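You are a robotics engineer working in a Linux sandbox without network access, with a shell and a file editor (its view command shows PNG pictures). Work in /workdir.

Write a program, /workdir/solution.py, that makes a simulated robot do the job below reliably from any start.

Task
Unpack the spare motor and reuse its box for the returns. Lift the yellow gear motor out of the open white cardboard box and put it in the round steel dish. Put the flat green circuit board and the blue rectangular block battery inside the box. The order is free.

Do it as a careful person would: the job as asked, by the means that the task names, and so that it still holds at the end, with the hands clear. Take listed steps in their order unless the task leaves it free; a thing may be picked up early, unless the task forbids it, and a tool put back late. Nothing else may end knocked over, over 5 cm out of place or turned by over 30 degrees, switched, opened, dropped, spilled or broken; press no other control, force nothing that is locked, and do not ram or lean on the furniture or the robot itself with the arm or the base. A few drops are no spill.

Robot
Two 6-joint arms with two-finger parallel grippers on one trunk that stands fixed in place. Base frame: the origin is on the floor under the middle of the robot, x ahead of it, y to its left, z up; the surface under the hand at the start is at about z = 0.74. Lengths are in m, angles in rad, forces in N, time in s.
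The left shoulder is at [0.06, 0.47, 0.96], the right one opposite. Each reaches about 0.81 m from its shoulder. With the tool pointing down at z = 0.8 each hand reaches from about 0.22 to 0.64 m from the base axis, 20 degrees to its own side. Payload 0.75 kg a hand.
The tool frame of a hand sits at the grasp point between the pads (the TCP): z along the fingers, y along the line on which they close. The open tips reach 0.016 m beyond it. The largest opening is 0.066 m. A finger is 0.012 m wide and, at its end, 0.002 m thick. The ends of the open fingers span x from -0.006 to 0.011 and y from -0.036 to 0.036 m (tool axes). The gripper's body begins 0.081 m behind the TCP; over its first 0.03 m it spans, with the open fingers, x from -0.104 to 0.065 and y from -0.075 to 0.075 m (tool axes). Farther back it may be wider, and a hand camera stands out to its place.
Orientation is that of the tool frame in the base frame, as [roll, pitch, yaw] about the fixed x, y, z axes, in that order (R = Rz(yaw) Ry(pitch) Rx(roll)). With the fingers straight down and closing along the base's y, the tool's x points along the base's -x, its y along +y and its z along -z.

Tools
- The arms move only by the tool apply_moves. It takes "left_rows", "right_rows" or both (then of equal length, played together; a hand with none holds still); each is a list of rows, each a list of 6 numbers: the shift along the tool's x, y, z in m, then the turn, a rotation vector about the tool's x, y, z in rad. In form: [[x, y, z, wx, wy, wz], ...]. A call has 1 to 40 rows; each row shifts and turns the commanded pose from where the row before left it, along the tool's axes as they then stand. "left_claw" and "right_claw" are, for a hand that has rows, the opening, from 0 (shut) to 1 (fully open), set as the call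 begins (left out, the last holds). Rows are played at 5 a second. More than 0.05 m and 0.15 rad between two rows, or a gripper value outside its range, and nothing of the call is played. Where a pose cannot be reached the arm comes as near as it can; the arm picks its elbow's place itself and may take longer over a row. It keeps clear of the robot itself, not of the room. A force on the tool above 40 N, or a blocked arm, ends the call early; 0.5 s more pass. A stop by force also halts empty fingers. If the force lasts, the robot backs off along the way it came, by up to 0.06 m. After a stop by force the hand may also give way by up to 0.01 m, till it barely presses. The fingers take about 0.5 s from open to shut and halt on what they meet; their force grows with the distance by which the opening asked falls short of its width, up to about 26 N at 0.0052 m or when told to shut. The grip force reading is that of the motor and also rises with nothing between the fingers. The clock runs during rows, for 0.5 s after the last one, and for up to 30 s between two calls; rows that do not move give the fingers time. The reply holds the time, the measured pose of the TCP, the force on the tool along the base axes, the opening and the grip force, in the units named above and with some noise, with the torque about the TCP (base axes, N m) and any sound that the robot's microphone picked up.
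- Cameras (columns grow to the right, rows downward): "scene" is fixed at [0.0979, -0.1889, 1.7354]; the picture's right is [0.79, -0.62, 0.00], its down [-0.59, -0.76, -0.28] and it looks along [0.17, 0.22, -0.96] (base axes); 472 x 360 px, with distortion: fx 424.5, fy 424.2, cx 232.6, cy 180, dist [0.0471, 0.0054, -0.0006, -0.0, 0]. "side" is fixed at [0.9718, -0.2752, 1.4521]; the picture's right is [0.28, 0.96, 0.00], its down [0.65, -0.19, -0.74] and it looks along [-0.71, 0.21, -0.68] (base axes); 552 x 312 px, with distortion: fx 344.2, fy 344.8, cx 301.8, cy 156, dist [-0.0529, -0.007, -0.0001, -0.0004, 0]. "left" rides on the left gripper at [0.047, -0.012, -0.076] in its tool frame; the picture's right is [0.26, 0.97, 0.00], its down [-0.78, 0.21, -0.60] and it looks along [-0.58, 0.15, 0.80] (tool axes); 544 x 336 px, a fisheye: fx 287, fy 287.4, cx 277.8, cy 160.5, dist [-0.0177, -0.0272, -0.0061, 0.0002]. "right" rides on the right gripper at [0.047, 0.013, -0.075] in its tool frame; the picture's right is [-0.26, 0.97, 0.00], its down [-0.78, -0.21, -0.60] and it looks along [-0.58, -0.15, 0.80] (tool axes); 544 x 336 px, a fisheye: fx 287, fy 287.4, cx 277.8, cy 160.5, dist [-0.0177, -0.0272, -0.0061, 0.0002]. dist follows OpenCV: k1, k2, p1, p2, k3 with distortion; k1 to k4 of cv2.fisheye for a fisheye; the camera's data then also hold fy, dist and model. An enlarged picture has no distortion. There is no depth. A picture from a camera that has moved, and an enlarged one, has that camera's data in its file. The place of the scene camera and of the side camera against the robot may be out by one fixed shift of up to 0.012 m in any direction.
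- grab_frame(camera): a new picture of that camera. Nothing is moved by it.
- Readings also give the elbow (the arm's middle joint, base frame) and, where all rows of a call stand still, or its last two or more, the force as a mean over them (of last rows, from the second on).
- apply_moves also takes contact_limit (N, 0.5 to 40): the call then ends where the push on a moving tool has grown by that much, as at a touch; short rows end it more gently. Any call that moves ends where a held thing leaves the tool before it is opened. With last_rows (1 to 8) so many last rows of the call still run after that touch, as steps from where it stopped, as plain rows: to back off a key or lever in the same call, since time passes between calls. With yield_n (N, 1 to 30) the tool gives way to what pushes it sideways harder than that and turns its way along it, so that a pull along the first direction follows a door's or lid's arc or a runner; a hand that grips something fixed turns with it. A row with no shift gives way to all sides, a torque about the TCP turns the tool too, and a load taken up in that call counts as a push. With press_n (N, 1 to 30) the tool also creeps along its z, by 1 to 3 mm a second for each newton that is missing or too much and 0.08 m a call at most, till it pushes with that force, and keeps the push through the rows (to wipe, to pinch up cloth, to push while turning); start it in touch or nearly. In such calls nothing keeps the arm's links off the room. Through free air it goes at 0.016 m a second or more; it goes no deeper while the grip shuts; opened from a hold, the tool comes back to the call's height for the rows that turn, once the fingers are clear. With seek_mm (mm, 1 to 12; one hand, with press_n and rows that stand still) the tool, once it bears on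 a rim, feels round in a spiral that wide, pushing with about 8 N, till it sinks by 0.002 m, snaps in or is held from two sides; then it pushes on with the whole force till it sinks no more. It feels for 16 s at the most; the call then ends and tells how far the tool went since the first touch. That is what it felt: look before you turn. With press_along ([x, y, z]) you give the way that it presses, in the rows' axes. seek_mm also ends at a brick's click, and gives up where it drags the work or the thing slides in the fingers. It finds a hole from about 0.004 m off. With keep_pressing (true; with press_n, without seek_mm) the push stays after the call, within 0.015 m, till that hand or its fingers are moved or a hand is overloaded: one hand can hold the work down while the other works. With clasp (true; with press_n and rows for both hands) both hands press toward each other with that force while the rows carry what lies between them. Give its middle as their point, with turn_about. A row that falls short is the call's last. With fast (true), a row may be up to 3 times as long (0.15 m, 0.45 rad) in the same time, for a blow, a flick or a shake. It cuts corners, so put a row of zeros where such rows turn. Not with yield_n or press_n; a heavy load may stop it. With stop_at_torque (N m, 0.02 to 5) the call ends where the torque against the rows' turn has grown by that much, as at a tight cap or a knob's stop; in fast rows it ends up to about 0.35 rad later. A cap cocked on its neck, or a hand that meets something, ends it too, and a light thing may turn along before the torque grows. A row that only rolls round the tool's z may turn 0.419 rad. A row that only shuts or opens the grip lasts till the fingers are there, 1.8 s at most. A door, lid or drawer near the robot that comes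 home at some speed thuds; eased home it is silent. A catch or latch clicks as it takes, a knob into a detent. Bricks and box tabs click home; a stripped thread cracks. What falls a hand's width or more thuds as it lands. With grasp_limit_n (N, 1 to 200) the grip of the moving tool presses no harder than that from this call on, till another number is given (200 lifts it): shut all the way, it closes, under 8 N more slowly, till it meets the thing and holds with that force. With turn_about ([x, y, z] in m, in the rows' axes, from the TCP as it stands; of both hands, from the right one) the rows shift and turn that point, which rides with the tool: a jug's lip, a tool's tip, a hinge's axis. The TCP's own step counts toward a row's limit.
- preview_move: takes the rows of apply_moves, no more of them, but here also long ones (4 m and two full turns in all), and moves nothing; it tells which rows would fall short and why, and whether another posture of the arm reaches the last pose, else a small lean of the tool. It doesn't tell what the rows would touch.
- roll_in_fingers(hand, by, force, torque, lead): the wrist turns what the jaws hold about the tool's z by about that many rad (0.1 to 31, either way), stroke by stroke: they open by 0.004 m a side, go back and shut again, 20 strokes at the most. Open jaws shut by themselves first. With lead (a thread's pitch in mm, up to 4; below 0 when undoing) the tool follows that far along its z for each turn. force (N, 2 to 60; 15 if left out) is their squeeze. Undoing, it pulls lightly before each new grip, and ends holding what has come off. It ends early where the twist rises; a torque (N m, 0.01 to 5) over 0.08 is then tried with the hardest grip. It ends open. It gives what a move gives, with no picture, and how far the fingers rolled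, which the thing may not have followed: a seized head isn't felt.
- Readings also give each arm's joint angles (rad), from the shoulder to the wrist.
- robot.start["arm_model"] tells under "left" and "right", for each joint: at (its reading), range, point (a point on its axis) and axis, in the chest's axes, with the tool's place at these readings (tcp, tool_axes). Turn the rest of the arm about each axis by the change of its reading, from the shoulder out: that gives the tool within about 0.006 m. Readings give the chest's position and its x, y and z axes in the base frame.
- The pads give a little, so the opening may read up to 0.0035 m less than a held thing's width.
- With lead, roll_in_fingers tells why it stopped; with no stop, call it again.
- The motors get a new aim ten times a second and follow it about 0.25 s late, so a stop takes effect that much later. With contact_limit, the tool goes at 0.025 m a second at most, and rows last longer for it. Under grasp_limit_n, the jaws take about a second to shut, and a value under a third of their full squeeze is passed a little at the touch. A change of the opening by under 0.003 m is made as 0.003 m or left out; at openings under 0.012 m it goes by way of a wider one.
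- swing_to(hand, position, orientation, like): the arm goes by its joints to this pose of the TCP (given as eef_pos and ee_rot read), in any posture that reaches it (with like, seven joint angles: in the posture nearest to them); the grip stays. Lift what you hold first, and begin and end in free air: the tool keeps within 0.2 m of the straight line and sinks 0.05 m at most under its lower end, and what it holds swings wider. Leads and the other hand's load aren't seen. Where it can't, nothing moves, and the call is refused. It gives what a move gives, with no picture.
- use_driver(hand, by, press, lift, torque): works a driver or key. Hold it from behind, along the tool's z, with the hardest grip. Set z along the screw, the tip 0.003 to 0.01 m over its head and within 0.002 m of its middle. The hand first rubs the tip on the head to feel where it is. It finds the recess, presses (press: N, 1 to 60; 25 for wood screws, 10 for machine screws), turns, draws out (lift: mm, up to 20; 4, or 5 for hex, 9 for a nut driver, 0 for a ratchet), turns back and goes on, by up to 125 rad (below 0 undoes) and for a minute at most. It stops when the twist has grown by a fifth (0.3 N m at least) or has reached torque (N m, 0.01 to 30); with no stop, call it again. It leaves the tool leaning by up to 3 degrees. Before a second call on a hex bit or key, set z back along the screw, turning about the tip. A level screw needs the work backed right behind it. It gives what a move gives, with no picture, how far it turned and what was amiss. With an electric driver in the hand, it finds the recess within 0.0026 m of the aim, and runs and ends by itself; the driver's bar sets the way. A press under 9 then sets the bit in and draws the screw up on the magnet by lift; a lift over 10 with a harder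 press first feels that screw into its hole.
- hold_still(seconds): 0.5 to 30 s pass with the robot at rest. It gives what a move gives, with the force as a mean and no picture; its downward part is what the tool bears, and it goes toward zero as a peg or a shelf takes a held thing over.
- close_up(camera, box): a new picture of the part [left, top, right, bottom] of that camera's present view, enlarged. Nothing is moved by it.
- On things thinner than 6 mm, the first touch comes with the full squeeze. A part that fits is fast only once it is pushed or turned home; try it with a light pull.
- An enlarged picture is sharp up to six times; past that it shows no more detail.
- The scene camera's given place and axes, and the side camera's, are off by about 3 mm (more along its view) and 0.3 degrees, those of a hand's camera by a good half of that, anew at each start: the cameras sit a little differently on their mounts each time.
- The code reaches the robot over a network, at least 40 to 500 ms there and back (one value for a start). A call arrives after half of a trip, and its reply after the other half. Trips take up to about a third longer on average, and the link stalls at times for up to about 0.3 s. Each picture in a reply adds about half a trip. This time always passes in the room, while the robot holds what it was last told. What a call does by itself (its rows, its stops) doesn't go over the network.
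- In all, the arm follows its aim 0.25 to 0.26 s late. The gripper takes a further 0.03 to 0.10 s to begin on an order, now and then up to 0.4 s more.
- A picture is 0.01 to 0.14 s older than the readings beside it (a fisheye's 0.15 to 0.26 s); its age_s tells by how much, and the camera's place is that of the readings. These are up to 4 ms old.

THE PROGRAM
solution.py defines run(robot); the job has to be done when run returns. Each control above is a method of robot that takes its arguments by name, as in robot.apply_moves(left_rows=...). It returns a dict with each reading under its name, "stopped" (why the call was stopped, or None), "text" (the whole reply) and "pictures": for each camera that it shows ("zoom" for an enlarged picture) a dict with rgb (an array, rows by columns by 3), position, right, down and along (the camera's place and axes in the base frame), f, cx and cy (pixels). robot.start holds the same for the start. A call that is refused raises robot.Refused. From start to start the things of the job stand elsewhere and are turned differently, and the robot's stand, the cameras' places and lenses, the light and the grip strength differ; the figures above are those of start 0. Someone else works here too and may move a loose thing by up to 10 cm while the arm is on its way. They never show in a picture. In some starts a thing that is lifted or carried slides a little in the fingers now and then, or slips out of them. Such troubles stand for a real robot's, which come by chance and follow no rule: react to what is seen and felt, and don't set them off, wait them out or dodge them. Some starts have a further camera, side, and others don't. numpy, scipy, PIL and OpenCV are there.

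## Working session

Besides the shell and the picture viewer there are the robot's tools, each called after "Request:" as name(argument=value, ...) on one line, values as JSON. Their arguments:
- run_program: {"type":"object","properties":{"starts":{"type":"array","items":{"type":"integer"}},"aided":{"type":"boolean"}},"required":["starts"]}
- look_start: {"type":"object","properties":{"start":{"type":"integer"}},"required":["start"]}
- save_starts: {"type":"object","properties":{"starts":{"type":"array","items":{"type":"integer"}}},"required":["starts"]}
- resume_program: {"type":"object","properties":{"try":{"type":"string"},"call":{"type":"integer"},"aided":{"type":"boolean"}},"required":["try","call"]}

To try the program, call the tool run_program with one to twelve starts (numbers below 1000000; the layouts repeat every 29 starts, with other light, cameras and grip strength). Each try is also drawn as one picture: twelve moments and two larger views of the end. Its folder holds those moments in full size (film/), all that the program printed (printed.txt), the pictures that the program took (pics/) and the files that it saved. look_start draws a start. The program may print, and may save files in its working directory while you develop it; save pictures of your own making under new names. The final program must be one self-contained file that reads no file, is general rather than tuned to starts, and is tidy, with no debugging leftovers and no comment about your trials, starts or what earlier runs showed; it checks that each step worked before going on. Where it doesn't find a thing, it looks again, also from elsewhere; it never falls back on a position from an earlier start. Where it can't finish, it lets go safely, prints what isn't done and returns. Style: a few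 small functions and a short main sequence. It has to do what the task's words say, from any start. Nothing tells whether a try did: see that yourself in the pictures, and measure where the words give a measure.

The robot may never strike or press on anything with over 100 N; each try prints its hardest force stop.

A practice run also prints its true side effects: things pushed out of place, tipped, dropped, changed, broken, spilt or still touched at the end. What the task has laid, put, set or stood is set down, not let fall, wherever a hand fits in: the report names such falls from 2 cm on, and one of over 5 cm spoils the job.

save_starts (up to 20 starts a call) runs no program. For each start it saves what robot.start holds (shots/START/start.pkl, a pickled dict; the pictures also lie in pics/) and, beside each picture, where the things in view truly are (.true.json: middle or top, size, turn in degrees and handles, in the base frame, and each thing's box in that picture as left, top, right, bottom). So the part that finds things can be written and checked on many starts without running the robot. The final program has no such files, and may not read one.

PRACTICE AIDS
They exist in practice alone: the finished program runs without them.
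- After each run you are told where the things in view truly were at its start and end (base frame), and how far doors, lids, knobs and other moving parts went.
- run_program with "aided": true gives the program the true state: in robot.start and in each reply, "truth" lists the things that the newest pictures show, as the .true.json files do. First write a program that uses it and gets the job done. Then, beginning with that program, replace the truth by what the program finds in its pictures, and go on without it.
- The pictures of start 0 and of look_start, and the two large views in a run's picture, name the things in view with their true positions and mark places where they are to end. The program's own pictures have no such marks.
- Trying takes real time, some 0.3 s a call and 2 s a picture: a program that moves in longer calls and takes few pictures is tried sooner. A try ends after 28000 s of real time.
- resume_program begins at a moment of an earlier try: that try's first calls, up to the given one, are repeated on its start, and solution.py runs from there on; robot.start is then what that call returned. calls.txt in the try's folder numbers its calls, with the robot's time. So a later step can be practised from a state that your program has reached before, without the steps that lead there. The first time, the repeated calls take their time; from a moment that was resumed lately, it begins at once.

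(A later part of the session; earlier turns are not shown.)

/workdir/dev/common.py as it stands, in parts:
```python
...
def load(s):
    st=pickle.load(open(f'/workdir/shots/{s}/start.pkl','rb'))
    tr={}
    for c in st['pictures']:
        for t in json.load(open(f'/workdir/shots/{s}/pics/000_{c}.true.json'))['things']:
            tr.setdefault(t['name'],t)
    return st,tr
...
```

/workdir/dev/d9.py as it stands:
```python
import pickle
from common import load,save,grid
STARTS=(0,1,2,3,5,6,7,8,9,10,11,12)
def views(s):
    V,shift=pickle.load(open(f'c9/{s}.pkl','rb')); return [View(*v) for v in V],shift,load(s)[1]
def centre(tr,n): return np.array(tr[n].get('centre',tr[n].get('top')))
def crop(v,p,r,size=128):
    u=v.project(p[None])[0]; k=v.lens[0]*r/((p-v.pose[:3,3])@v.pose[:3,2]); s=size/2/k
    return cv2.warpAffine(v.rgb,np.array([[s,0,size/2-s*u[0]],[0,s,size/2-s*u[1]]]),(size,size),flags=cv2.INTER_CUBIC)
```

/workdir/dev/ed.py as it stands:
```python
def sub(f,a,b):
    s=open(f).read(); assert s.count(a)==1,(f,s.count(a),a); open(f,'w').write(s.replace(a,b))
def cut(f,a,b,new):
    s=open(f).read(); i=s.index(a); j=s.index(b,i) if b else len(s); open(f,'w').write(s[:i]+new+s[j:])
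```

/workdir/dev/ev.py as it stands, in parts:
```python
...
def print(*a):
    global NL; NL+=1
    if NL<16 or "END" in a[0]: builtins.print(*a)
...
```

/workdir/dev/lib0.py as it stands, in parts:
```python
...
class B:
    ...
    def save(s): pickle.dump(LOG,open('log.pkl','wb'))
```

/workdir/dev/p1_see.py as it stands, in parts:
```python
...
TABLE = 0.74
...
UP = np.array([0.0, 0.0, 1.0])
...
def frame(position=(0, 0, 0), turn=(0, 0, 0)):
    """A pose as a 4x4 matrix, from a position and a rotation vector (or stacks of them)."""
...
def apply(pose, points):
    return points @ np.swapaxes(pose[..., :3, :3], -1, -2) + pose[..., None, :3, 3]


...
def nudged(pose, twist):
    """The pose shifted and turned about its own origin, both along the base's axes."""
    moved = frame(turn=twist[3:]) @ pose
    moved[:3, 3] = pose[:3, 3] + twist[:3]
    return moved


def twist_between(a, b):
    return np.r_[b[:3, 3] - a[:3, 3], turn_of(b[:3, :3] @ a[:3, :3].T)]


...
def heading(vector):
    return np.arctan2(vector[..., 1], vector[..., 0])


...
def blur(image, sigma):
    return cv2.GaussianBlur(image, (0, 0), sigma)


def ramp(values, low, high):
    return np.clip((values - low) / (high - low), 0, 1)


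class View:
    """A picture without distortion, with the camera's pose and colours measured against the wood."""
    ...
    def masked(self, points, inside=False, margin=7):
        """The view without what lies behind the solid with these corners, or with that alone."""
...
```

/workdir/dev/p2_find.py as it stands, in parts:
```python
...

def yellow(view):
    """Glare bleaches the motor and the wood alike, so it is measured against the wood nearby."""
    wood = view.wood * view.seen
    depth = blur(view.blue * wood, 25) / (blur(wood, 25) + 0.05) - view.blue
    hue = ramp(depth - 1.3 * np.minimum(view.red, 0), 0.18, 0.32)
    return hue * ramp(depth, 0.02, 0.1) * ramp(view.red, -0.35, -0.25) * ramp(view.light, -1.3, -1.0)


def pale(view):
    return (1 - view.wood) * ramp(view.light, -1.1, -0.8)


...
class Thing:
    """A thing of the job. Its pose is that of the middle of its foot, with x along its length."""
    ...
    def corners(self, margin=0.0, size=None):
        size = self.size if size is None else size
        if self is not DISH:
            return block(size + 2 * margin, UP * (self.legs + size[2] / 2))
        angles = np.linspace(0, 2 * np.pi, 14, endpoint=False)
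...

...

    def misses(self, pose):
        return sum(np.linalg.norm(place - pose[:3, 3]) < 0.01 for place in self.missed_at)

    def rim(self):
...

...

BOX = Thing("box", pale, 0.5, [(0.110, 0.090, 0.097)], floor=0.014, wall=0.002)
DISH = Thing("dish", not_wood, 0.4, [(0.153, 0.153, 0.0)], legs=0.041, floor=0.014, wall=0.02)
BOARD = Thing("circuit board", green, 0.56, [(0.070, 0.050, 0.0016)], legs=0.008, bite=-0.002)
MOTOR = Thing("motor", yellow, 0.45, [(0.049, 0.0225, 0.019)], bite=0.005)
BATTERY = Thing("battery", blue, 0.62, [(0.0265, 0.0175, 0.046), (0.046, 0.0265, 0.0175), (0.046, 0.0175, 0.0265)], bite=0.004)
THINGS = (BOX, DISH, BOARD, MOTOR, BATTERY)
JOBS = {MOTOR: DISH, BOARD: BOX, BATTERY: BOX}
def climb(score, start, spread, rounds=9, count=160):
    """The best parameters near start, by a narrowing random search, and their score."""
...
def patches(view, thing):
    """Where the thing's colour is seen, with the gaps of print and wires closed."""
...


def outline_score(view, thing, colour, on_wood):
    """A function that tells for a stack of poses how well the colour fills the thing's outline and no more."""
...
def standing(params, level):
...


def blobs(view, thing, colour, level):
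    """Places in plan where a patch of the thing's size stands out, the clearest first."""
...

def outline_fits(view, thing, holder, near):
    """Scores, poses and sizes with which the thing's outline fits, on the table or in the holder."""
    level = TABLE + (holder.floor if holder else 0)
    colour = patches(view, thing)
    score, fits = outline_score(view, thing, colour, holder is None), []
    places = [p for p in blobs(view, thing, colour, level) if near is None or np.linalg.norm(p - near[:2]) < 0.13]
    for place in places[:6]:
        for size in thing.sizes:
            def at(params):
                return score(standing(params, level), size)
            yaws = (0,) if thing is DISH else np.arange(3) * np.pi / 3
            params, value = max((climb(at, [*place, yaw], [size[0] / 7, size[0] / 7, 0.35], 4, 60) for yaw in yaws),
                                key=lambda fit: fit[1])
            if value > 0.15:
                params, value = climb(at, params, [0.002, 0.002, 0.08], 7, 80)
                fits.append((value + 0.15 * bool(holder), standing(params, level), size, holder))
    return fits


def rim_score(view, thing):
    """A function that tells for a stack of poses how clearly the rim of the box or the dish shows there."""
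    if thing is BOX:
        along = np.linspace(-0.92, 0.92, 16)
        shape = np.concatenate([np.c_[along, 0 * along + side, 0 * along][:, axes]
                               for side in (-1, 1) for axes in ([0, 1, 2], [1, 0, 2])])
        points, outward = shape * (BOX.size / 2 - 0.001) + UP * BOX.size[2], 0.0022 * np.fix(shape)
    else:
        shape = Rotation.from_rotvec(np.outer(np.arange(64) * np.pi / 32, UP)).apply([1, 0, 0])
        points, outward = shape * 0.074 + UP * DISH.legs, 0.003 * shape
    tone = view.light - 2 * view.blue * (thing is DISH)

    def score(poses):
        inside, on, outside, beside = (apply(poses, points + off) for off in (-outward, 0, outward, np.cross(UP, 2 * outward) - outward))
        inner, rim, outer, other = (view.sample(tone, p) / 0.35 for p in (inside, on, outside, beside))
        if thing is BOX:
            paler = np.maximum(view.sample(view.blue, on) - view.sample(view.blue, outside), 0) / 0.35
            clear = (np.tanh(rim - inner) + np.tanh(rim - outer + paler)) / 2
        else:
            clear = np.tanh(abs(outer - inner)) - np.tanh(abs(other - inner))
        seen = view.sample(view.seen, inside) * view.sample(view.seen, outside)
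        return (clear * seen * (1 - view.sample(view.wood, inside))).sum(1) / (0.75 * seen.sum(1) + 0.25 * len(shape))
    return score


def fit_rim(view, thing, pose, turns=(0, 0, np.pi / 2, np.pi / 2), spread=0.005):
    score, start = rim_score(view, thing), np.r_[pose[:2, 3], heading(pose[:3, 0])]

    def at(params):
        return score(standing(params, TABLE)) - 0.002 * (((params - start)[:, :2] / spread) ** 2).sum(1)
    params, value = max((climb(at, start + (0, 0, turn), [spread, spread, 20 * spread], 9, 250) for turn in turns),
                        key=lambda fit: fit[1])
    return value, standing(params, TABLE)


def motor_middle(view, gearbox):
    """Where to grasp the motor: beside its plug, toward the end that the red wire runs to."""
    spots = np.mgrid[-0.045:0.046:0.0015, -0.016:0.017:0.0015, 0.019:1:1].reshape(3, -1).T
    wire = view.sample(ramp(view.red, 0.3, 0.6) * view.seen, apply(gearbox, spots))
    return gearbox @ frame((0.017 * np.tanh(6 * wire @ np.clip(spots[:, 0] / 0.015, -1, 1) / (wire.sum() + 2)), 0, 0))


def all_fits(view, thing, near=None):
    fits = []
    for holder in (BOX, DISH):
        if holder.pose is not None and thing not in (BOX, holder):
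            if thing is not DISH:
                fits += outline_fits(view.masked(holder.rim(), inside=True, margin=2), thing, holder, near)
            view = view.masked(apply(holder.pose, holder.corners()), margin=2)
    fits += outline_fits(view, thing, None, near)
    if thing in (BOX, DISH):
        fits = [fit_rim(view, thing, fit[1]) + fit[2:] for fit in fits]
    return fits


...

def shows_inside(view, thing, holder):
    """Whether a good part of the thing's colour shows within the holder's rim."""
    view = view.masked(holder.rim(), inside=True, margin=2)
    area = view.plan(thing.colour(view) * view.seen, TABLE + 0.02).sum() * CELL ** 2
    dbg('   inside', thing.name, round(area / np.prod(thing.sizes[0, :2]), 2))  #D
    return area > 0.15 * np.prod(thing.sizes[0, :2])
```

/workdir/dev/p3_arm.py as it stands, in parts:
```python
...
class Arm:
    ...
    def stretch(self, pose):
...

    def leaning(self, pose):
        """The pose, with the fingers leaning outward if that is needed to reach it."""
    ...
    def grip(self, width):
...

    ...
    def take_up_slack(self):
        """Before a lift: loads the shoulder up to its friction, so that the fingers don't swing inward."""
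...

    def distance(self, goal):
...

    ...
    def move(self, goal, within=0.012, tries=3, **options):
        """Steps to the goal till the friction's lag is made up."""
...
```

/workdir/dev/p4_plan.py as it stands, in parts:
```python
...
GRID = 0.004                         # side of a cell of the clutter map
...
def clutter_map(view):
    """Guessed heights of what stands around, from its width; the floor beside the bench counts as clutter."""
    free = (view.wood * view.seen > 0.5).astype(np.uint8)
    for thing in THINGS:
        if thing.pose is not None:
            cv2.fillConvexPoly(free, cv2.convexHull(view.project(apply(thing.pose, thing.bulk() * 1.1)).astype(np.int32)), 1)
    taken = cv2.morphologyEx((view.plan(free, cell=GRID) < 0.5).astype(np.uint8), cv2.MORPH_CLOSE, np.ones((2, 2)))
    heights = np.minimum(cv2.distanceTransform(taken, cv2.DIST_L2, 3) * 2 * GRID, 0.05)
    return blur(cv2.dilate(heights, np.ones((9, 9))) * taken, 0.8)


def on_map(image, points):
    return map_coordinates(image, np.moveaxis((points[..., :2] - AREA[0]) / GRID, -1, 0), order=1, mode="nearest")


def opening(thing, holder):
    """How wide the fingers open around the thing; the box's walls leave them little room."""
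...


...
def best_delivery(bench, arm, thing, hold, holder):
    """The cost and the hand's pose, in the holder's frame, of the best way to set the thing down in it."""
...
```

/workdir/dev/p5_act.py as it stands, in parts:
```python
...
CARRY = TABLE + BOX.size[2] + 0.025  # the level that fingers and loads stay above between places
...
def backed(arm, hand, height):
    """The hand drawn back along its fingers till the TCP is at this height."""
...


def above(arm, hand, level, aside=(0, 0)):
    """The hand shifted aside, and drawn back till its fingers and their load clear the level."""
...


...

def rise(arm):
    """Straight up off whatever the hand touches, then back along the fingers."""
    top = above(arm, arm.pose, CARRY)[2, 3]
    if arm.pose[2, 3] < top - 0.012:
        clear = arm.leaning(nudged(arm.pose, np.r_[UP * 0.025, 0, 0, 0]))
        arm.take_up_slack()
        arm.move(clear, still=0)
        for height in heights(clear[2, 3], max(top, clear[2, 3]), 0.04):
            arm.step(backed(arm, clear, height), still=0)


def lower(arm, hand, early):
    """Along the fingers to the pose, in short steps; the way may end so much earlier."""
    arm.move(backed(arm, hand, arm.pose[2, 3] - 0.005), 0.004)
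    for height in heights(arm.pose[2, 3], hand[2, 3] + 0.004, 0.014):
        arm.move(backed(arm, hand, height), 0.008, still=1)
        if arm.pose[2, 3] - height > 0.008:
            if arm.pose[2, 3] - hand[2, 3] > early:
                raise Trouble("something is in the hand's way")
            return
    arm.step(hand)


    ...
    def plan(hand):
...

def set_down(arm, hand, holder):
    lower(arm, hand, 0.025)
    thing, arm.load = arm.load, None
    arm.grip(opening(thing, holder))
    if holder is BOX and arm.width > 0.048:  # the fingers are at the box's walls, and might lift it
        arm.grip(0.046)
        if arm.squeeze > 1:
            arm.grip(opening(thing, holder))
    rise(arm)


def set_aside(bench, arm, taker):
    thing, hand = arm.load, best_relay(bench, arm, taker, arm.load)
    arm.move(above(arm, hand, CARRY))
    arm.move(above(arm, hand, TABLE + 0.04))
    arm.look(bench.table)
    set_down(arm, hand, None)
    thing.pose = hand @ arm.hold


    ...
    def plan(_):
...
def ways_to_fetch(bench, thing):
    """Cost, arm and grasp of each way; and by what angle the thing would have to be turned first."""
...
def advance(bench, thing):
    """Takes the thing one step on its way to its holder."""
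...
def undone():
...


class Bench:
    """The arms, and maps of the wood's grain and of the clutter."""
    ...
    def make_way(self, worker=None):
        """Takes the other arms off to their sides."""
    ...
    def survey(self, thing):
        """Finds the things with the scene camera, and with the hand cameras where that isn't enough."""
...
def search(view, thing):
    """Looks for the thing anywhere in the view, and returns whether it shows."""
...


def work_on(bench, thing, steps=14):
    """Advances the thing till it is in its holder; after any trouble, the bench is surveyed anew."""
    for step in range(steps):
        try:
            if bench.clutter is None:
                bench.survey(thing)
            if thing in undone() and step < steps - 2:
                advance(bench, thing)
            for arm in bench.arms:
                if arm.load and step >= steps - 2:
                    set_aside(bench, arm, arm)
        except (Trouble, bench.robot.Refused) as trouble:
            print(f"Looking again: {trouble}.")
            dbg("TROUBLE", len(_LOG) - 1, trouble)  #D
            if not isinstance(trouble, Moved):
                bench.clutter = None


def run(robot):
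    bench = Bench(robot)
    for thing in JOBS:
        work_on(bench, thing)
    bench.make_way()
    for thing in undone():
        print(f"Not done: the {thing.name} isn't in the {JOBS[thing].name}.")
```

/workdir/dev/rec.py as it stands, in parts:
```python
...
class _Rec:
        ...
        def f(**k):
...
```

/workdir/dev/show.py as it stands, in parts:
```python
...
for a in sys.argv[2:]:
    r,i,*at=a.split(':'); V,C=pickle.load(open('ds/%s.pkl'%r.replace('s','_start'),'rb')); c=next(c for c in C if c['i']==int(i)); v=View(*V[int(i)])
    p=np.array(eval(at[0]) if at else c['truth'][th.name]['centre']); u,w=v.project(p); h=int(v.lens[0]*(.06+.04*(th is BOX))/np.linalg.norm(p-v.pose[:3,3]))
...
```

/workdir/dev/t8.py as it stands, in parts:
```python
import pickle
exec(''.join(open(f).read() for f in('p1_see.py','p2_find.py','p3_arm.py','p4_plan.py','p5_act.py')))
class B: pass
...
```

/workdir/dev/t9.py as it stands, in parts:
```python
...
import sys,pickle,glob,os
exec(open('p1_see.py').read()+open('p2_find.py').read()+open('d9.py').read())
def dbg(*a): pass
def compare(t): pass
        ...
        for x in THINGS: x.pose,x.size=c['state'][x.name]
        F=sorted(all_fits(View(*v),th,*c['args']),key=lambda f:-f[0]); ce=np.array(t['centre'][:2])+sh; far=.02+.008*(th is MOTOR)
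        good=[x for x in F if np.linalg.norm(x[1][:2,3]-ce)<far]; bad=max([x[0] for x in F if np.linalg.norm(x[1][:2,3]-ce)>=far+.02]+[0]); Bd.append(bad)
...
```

```bash
cd /workdir/dev; cp p2_find.py p2_021.py; python3 - <<'E'
from ed import *
cut('p2_find.py','def yellow(view):','def pale(view):','''def yellow(view):
    """Smooth yellow. Glare bleaches the motor and the wood alike, so it is measured against the wood nearby."""
    depth = local_mean(view.blue, view.wood * view.seen, 25) - view.blue
    hue = ramp(depth - 1.3 * np.minimum(view.red, 0), 0.18, 0.32)
    hue *= ramp(depth, 0.02, 0.1) * ramp(view.red, -0.35, -0.25) * ramp(view.light, -1.3, -1.0)
    speckle = local_mean(abs(view.light - blur(view.light, 1.5)), cv2.erode(hue, np.ones((3, 3))), 10)
    return hue * ramp(speckle, 0.08, 0.055)


''')
sub('p1_see.py','def ramp(','''def local_mean(image, weights, sigma):
    return blur(image * weights, sigma) / (blur(weights, sigma) + 0.01)


def ramp(''')
cut('p2_find.py','def outline_fits(','def rim_score(','''def outline_fits(view, thing, holder, colour):
    """Scores, poses and sizes with which the thing's outline fits the colour, on the table or in the holder."""
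    level = TABLE + (holder.floor if holder else 0)
    score, fits = outline_score(view, thing, colour, holder is None), []
    for place in [place for place in blobs(view, thing, colour, level) if thing.distance(place) < 0.13][:6]:
        for size in thing.sizes:
            def at(params):
                return score(standing(params, level), size)
            yaws = (0,) if thing is DISH else np.arange(4) * np.pi / 4
            params, value = max((climb(at, [*place, yaw], [size[0] / 7, size[0] / 7, 0.3], 4, 60) for yaw in yaws),
                                key=lambda fit: fit[1])
            if value > 0.15:
                params, value = climb(at, params, [0.002, 0.002, 0.08], 7, 80)
                fits.append((value + 0.15 * bool(holder), standing(params, level), size, holder))
    return fits


''')
sub('p2_find.py','''    def misses(self, pose):''','''    def distance(self, place):
        """How far the place is from where the thing was last seen, if it was."""
        return 0 if self.pose is None else np.linalg.norm(place[:2] - self.pose[:2, 3])

    def misses(self, pose):''')
cut('p2_find.py','def fit_rim(','def motor_middle(','''def fit_rim(view, thing, pose, turns, spread, count):
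    score, start = rim_score(view, thing), np.r_[pose[:2, 3], heading(pose[:3, 0])]

    def at(params):
        return score(standing(params, TABLE)) - 0.002 * (((params - start)[:, :2] / spread) ** 2).sum(1)
    params, value = max((climb(at, start + (0, 0, turn), [spread, spread, 13 * spread], 9, count) for turn in turns),
                        key=lambda fit: fit[1])
    return value, standing(params, TABLE)


''')
cut('p2_find.py','def all_fits(','def shows_inside(','''def all_fits(view, thing):
    fits = []
    for holder in (BOX, DISH):
        if holder.pose is not None and thing not in (BOX, holder):
            if thing is not DISH:
                within = view.masked(holder.rim(), inside=True, margin=2)
                fits += outline_fits(within, thing, holder, patches(within, thing))
            view = view.masked(apply(holder.pose, holder.corners()), margin=2)
    colour = patches(view, thing)
    fits += outline_fits(view, thing, None, colour)
    if thing not in JOBS:
        turns = (0, 0, np.pi / 2, np.pi / 2) if thing is BOX else (0,)
        return [fit_rim(view, thing, fit[1], turns, 0.011, 300) + fit[2:] for fit in fits]
    if thing.pose is not None and thing.holder is None and thing is not MOTOR:  # glare may have bleached it
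        expected = view.masked(apply(thing.pose, thing.corners(0.007)), inside=True, margin=1)
        fits += outline_fits(view, thing, None, np.maximum(colour, pale(view) * expected.seen))
    return fits


def locate(view, thing):
    """Sets the thing's pose by this view, and returns whether it shows there."""
    def credit(fit):
        if thing.pose is None:
            return fit[0] - 0.07 * thing.misses(fit[1])
        return fit[0] + 0.15 * (thing.distance(fit[1][:2, 3]) < thing.size[0] / 2)
    fits = sorted(all_fits(view, thing), key=credit, reverse=True)
    dbg('   locate', thing.name, [(round(f[0], 2), f[1][:2, 3].round(3).tolist(), f[3] and f[3].name) for f in fits[:3]])  #D
    if not fits or credit(fits[0]) < thing.least:
        return False
    _, thing.pose, thing.size, thing.holder = fits[0]
    if thing is MOTOR:
        thing.pose = motor_middle(view, thing.pose)
    compare(thing)  #D
    return True


def follow(view, thing):
    """Refines the thing's pose by a hand camera's view, and returns whether it is still about there."""
    if thing in JOBS:
        return locate(view, thing)
    value, pose = fit_rim(view, thing, thing.pose, (0, 0), 0.003, 250)
    dbg('   rim', thing.name, round(value, 2), (twist_between(thing.pose, pose) * [1e3, 1e3, 0, 0, 0, 57.3])[[0, 1, 5]].round(1))  #D
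    shifts = np.mgrid[-0.1:0.1:0.0025, -0.1:0.1:0.0025, 0:1].reshape(3, -1).T
    elsewhere = rim_score(view, thing)(frame(shifts[np.linalg.norm(shifts, axis=1) > 0.009]) @ pose).max()
    dbg('      elsewhere', round(elsewhere, 2))  #D
    if value > max(0.2, elsewhere + 0.01):
        thing.pose = pose
    compare(thing)  #D
    return thing.pose is pose or thing.misses(thing.pose) > 0  # a survey since has found it in the same place


''')
sub('t9.py',"F=sorted(all_fits(View(*v),th,*c['args']),","th.holder=BOX if th.pose is not None and th.pose[2,3]>.75 else None\n        if not c['args']: th.pose=None\n        F=sorted(all_fits(View(*v),th),")
E
(python3 t9.py motor > /tmp/o1; python3 t9.py box > /tmp/o4; python3 t9.py dish >/tmp/o5) & (python3 t9.py board > /tmp/o2; python3 t9.py battery > /tmp/o3); wait; cat /tmp/o[1-5]
```

```text
011s2:25 0.87/0.00(10,2) | 013s2:24 0.89/0.00(9,1) | 013s4:29 0.77/0.00(10,1) | 016s12:83 0.45/0.00(5,2) | 020s10:27 0.87/0.00(9,1) | 021s22:11S 0.48/0.00(2,7) | 021s24:13S 0.43/0.16(3,1) | 021s25:60S 0.82/0.16(11,13)
motor 124 true p5,25,50 [0.69 0.87 0.94] false p50,90,max [0.   0.17 0.27] err p50,90 [[3.5, 1.2], [5.7, 2.9]]
011s1:162S 0.00/0.31(0,0) | 011s2:80 0.67/0.37(19,1) | 013s12:158 0.90/0.52(4,0) | 016s12:139 0.90/0.51(4,1) | 021s24:114S 0.42/0.26(10,1)
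board 180 true p5,25,50 [0.81 0.86 0.89] false p50,90,max [0.22 0.43 0.52] err p50,90 [[1.8, 0.3], [3.3, 0.9]]
011s2:9S 0.93/0.67(1,0) | 013s2:9S 0.93/0.58(1,0) | 016s12:197 0.88/0.00(1,11) | 021s22:114 0.00/0.00(0,0) | 021s24:212S 0.00/0.29(0,0)
battery 111 true p5,25,50 [0.81 0.88 0.9 ] false p50,90,max [0.   0.41 0.67] err p50,90 [[1.7, 1.6], [3.0, 3.9]]
016s14:12S 0.75/0.55(0,0) | 020s6:9S 0.81/0.46(0,0) | 021s19:10S 0.79/0.51(0,0) | 021s19:162S 0.83/0.51(1,0) | 021s23:13S 0.83/0.45(0,0)
box 42 true p5,25,50 [0.75 0.82 0.86] false p50,90,max [0.32 0.44 0.55] err p50,90 [[0.0, 0.2], [0.3, 0.5]]

dish 36 true p5,25,50 [0.52 0.6  0.63] false p50,90,max [0.27 0.31 0.34] err p50,90 [[3.6, 0.0], [5.8, 0.0]]
```

```bash
cd /workdir/dev; for r in "0.09, 0.06" "0.1, 0.065" "9, 8"; do sed "s/ramp(speckle, 0.08, 0.055)/ramp(speckle, $r)/" p2_find.py | sed -n '/^def yellow/,/^def pale/p' | head -n -1 > /tmp/p.py; echo 'MOTOR.colour=yellow; MOTOR.least=.6' >> /tmp/p.py; echo $r; PATCH=/tmp/p.py python3 t9.py motor 021_start22 021_start24 021_start25 ; done; python3 show.py motor 021s22:11 021s24:13
```

```text
0.09, 0.06
021s22:11S 0.46/0.00(4,5) | 021s24:13S 0.43/0.16(3,1) | 021s25:60S 0.82/0.17(11,14)
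motor 10 true p5,25,50 [0.44 0.83 0.88] false p50,90,max [0.   0.17 0.4 ] err p50,90 [[3.5, 3.3], [7.4, 6.2]]
0.1, 0.065
021s22:11S 0.46/0.00(4,5) | 021s24:13S 0.43/0.16(3,1) | 021s25:60S 0.82/0.17(11,14)
motor 10 true p5,25,50 [0.44 0.83 0.88] false p50,90,max [0.   0.23 0.49] err p50,90 [[3.5, 3.2], [7.4, 6.2]]
9, 8
021s22:11S 0.46/0.35(4,5) | 021s24:13S 0.43/0.27(3,1) | 021s24:31 0.00/0.64(0,0) | 021s24:37 0.00/0.61(0,0) | 021s25:60S 0.82/0.27(11,14)
motor 10 true p5,25,50 [0.44 0.83 0.88] false p50,90,max [0.27 0.56 0.64] err p50,90 [[3.5, 3.1], [7.3, 6.1]]
```

View /workdir/dev/h.png

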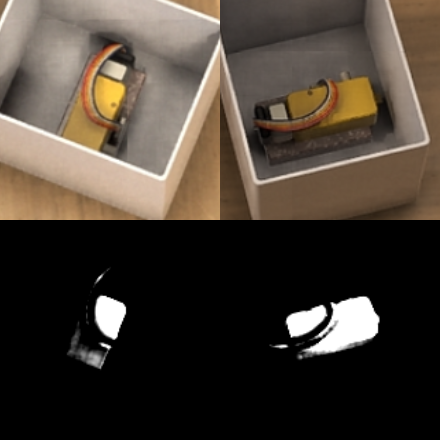

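```bash
cd /workdir/dev; awk '/deliver battery/{f=1} f{print}' ../runs/021_start25/dbg.txt | cut -c1-130 | sed -n '1,6p;15,20p'; python3 - <<'E'
import pickle
for r,a,b,s in(('25',189,195,'left'),('25',76,80,'left'),('19',122,130,'right')):
    L=pickle.load(open('../runs/021_start%s/log.pkl'%r,'rb')); print(r)
    for i in range(a,b):
        n,k,o=L[i]; s='left' if 'left_rows' in k else 'right'
        print(' ',i,s[0],round(k.get(s+'_claw',-1)*.066,4),o[s+'_grip_width'],o[s+'_finger_force'],o[s+'_eef_pos'],o[s+'_ee_rot'],[(t['centre'],t.get('tilt')) for t in o['truth'] if t['name'] in('spares box',)])
E
```

```text
  deliver battery 5.8 ideal 0.1 left lean 17 [-0.006   0.0014  0.0498]
      177 right to [ 0.193 -0.008  0.914] miss [ 2.9 -1.7 11.6  0.4 -1.7 -0.2] [-3.3, -16.0, -0.7] 0.0164 0.457
      178 right to [ 0.193 -0.008  0.914] miss [-1.4  2.   1.3  0.1 -0.1  0.2] [-5.4, -15.1, -1.5] 0.0164 0.457
   look 179 right False [0. 0. 0. 0. 0. 0.]
   rim box 0.63 [1.5 0.7 0.4]
      elsewhere 0.42
      187 right to [0.27  0.105 0.832] miss [-0.1 -1.   1.2 -0.6  0.   0. ] [-8.6, -26.9, 1.3] 0.0164 0.569
      188 right to [0.271 0.109 0.819] miss [-0.3  0.3 -0.7  0.1 -0.   0. ] [-8.6, -25.6, 2.7] 0.0164 0.571
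      189 right to [0.272 0.112 0.806] miss [-1.1  0.2  0.8  0.2 -0.1  0.1] [-9.2, -26.5, 2.2] 0.0164 0.574
      190 right to [0.274 0.116 0.794] miss [-0.4  2.5  1.1  0.2  0.  -0.2] [-2.7, -12.9, 3.2] 0.0164 0.574
      191 right to [0.274 0.117 0.79 ] miss [-0.8  0.9  1.4  0.8 -0.1 -0.2] [-9.3, -23.7, 3.2] 0.0164 0.578
      194 right to [0.273 0.118 0.816] miss [ 0.7  2.4 -2.4 -0.1 -0.   0.1] [10.3, 29.0, -4.7] 0.0376 0.575
25
  189 r -0.066 0.0164 25.4 [0.2716, 0.122, 0.8099] [2.85, 0.002, 2.881] [([0.274, 0.132, 0.788], 0)]
  190 r -0.066 0.0164 25.1 [0.2736, 0.1279, 0.7976] [2.836, 0.002, 2.875] [([0.274, 0.131, 0.788], 0)]
  191 r -0.066 0.0164 25.1 [0.2736, 0.1274, 0.7939] [2.84, 0.001, 2.875] [([0.273, 0.131, 0.789], 0)]
  192 r 0.0375 0.0376 0.0 [0.2739, 0.1276, 0.7941] [2.84, 0.003, 2.875] [([0.269, 0.117, 0.788], 0)]
  193 r -0.066 0.0376 0.1 [0.274, 0.1286, 0.7984] [2.84, 0.001, 2.875] [([0.269, 0.117, 0.788], 0)]
  194 r -0.066 0.0376 0.1 [0.2745, 0.1299, 0.8167] [2.826, 0.005, 2.878] [([0.269, 0.117, 0.788], 0)]
25
  76 l -0.066 0.043 0.0 [0.2563, 0.1359, 0.7808] [-3.089, 0.363, -0.157] [([0.286, 0.13, 0.787], 1)]
  77 l 0.0 0.0246 24.6 [0.256, 0.1358, 0.7802] [-3.091, 0.363, -0.159] [([0.285, 0.129, 0.787], 1)]
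  78 l -0.066 0.0246 25.1 [0.2553, 0.1349, 0.782] [-3.094, 0.362, -0.164] [([0.284, 0.129, 0.787], 1)]
  79 l -0.066 0.0244 25.1 [0.2458, 0.1398, 0.7888] [-3.073, 0.4, -0.171] [([0.274, 0.132, 0.788], 0)]
19
  122 r -0.066 0.049 22.0 [0.2849, -0.039, 0.7784] [-3.124, 0.128, -2.815] [([0.278, -0.048, 0.788], 0)]
  123 r -0.066 0.049 22.2 [0.2848, -0.0401, 0.7747] [-3.122, 0.122, -2.822] [([0.278, -0.048, 0.788], 0)]
  124 r 0.0525 0.0521 0.0 [0.2838, -0.0426, 0.7729] [-3.113, 0.113, -2.824] [([0.278, -0.049, 0.788], 0)]
  125 r 0.046 0.0498 13.0 [0.2838, -0.0425, 0.7727] [-3.113, 0.113, -2.824] [([0.278, -0.049, 0.788], 0)]
  126 r 0.0525 0.0521 0.1 [0.2838, -0.0424, 0.7726] [-3.113, 0.113, -2.826] [([0.278, -0.049, 0.788], 0)]
  127 r -0.066 0.0521 0.0 [0.2843, -0.0421, 0.7731] [-3.117, 0.115, -2.826] [([0.278, -0.048, 0.789], 0)]
  128 r -0.066 0.0524 0.1 [0.2853, -0.0437, 0.7953] [-3.112, 0.115, -2.829] [([0.26, -0.054, 0.791], 3)]
  129 r -0.066 0.0524 0.0 [0.2834, -0.0421, 0.8232] [-3.112, 0.12, -2.831] [([0.264, -0.052, 0.788], 0)]
```

```bash
cd /workdir/dev; python3 - <<'E'
from ed import *
sub('p2_find.py','Thing("box", pale, 0.5,','Thing("box", pale, 0.58,')
sub('p2_find.py','Thing("motor", yellow, 0.45,','Thing("motor", yellow, 0.38,')
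cut('p5_act.py','def set_down(','def set_aside(','''def leave_board(arm):
    """Opened around the board, the fingers would wedge in the box and lift it. So they first slide off it."""
    for _ in range(3):
        arm.grip(BOARD.size[1] + 0.0004)
        dbg('  slack', arm.width, arm.squeeze)  #D
        lift(arm, 0.015)
        arm.grip(opening(BOARD, BOX) + 0.001)
        arm.grip(BOARD.size[1] - 0.004)
        dbg('  narrowed', arm.width, arm.squeeze)  #D
        if arm.squeeze < 1:
            break


def set_down(arm, hand, holder):
    lower(arm, hand, 0.025)
    thing, arm.load = arm.load, None
    if thing is BOARD and holder is BOX:
        leave_board(arm)
    else:
        arm.grip(arm.width + (0.01 if holder is BOX else 0.02))
    rise(arm)


''')
cut('p5_act.py','def rise(arm):','def lower(','''def lift(arm, height):
    goal = arm.leaning(nudged(arm.pose, np.r_[UP * height, 0, 0, 0]))
    arm.take_up_slack()
    arm.move(goal, 0.4 * height, still=0)
    return goal


def rise(arm):
    """Straight up off whatever the hand touches, then back along the fingers."""
    top = above(arm, arm.pose, CARRY)[2, 3]
    if arm.pose[2, 3] < top - 0.012:
        clear = lift(arm, 0.025)
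        for height in heights(clear[2, 3], max(top, clear[2, 3]), 0.04):
            arm.step(backed(arm, clear, height), still=0)


''')
cut('p4_plan.py','    heights = np.minimum(cv2.distanceTransform','def on_map','''    heights = np.minimum(cv2.distanceTransform(taken, cv2.DIST_L2, 3) * 2 * GRID, 0.05)
    bulky = cv2.morphologyEx(taken, cv2.MORPH_OPEN, cv2.getStructuringElement(cv2.MORPH_ELLIPSE, (25, 25)))
    heights = np.maximum(cv2.dilate(heights, np.ones((9, 9))), 0.13 * cv2.dilate(bulky, np.ones((7, 7))))
    return blur((heights * taken).astype(np.float32), 0.8)


''')
cut('p5_act.py','def work_on(',None,'''def work_on(bench, thing, steps=14):
    """Advances the thing till it is in its holder; after any trouble, the bench is surveyed anew."""
    for step in range(steps):
        try:
            if bench.clutter is None:
                bench.survey(thing)
            if thing in undone() and step < steps - 2:
                advance(bench, thing)
            for arm in bench.arms:
                if arm.load and step >= steps - 2:
                    set_aside(bench, arm, arm)
        except (Trouble, bench.robot.Refused) as trouble:
            print(f"Looking again: {trouble}.")
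            dbg("TROUBLE", len(_LOG) - 1, trouble)  #D
            if not isinstance(trouble, Moved) or step % 3 == 2:
                bench.clutter = None


def run(robot):
    bench = Bench(robot)
    for thing in JOBS:
        if thing is MOTOR or MOTOR.holder is not BOX:
            work_on(bench, thing)
    bench.make_way()
    for thing in undone():
        print(f"Not done: the {thing.name} isn't in the {JOBS[thing].name}.")
''')
E
cat > t6.py <<'E'
"""planner on the stored scene views: t6.py <ds names>"""
import sys,pickle,PIL.Image as I
exec(''.join(open(f).read() for f in('p1_see.py','p2_find.py','p3_arm.py','p4_plan.py','p5_act.py')))
def dbg(*a): pass
def compare(t): pass
class B: pass
def desc(arm,h): return 's%.3f t%2.0f'%(arm.stretch(h),np.degrees(np.arccos(-h[2,2])))
ims=[]
for r in sys.argv[1:]:
    r=r.replace('s','_start'); R=B(); R.start=pickle.load(open('../runs/%s/log.pkl'%r,'rb'))[0][2]; b=Bench(R)
    V,C=pickle.load(open('ds/%s.pkl'%r,'rb')); v=View(*V[C[0]['i']])
    for t in THINGS: t.pose=t.holder=None
    for t in THINGS: search(v,t)
    b.clutter=clutter_map(v); o=[]
    ims.append(np.hstack([np.stack([v.plan(v.rgb[...,k],cell=GRID) for k in range(3)],-1),np.repeat(b.clutter[...,None]*1900,3,2)]).astype(np.uint8)[::-1])
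    for th in JOBS:
        w=sorted(ways_to_fetch(b,th),key=lambda w:w[0])
        if not w: o.append('NONE'); continue
        c,a,g,an=w[0]; d,p=best_delivery(b,a,th,np.linalg.inv(frame(turn=-UP*an)@g),JOBS[th])
        o.append('%s %4.1f %s %s%s > %4.1f %s'%(th.name[-5:],c,a.side[0],desc(a,th.pose@g),' turn%d'%np.degrees(an) if an else '',d,desc(a,JOBS[th].pose@p)))
        th.pose=None; th.holder=JOBS[th]
    print(r[9:],' | '.join(o),flush=True)
I.fromarray(np.vstack(ims[:3])).resize((1240,350*len(ims[:3]))).save('h.png')
E
python3 t6.py 021s23 021s25 016s12 020s9 021s28 021s24 020s7 016s26
```

```text
23 motor  0.8 l s0.568 t 6 >  0.4 s0.561 t15 | board  1.6 r s0.560 t14 >  0.8 s0.474 t 1 | ttery  0.4 r s0.407 t 2 >  0.2 s0.475 t 4
25 motor  0.1 l s0.420 t 1 >  0.0 s0.311 t 1 | board  4.9 l s0.566 t32 >  2.9 s0.406 t 6 | ttery  4.2 r s0.370 t 2 >  4.1 s0.577 t15
12 motor  6.2 r s0.530 t 0 > 68.2 s0.594 t52 | board  5.3 r s0.559 t15 turn80 >  0.7 s0.537 t 0 | ttery  2.1 r s0.285 t28 >  0.2 s0.474 t20
9 motor  4.0 l s0.577 t11 >  0.0 s0.536 t11 | board  2.4 r s0.577 t 7 >  0.2 s0.549 t 5 | ttery  0.5 r s0.373 t 9 >  0.2 s0.537 t 8
28 motor  0.0 l s0.404 t 0 >  0.0 s0.305 t 0 | board  8.2 l s0.564 t29 turn83 >  2.5 s0.397 t 5 | ttery  1.1 l s0.562 t25 >  0.1 s0.344 t20
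24 motor  1.8 r s0.416 t 1 >  1.8 s0.569 t21 | board  1.9 r s0.562 t19 >  1.0 s0.417 t 1 | ttery  0.2 r s0.275 t 3 >  0.0 s0.428 t 3
7 motor  1.1 r s0.458 t 1 >  0.9 s0.563 t16 | board  8.1 r s0.564 t29 turn45 >  2.5 s0.450 t 5 | ttery  1.2 r s0.321 t 6 >  0.1 s0.483 t 7
26 motor  0.5 l s0.568 t 7 >  0.0 s0.381 t 6 | board  4.0 r s0.577 t23 >  1.7 s0.496 t 2 | ttery  5.1 r s0.312 t18 >  0.3 s0.513 t16
```

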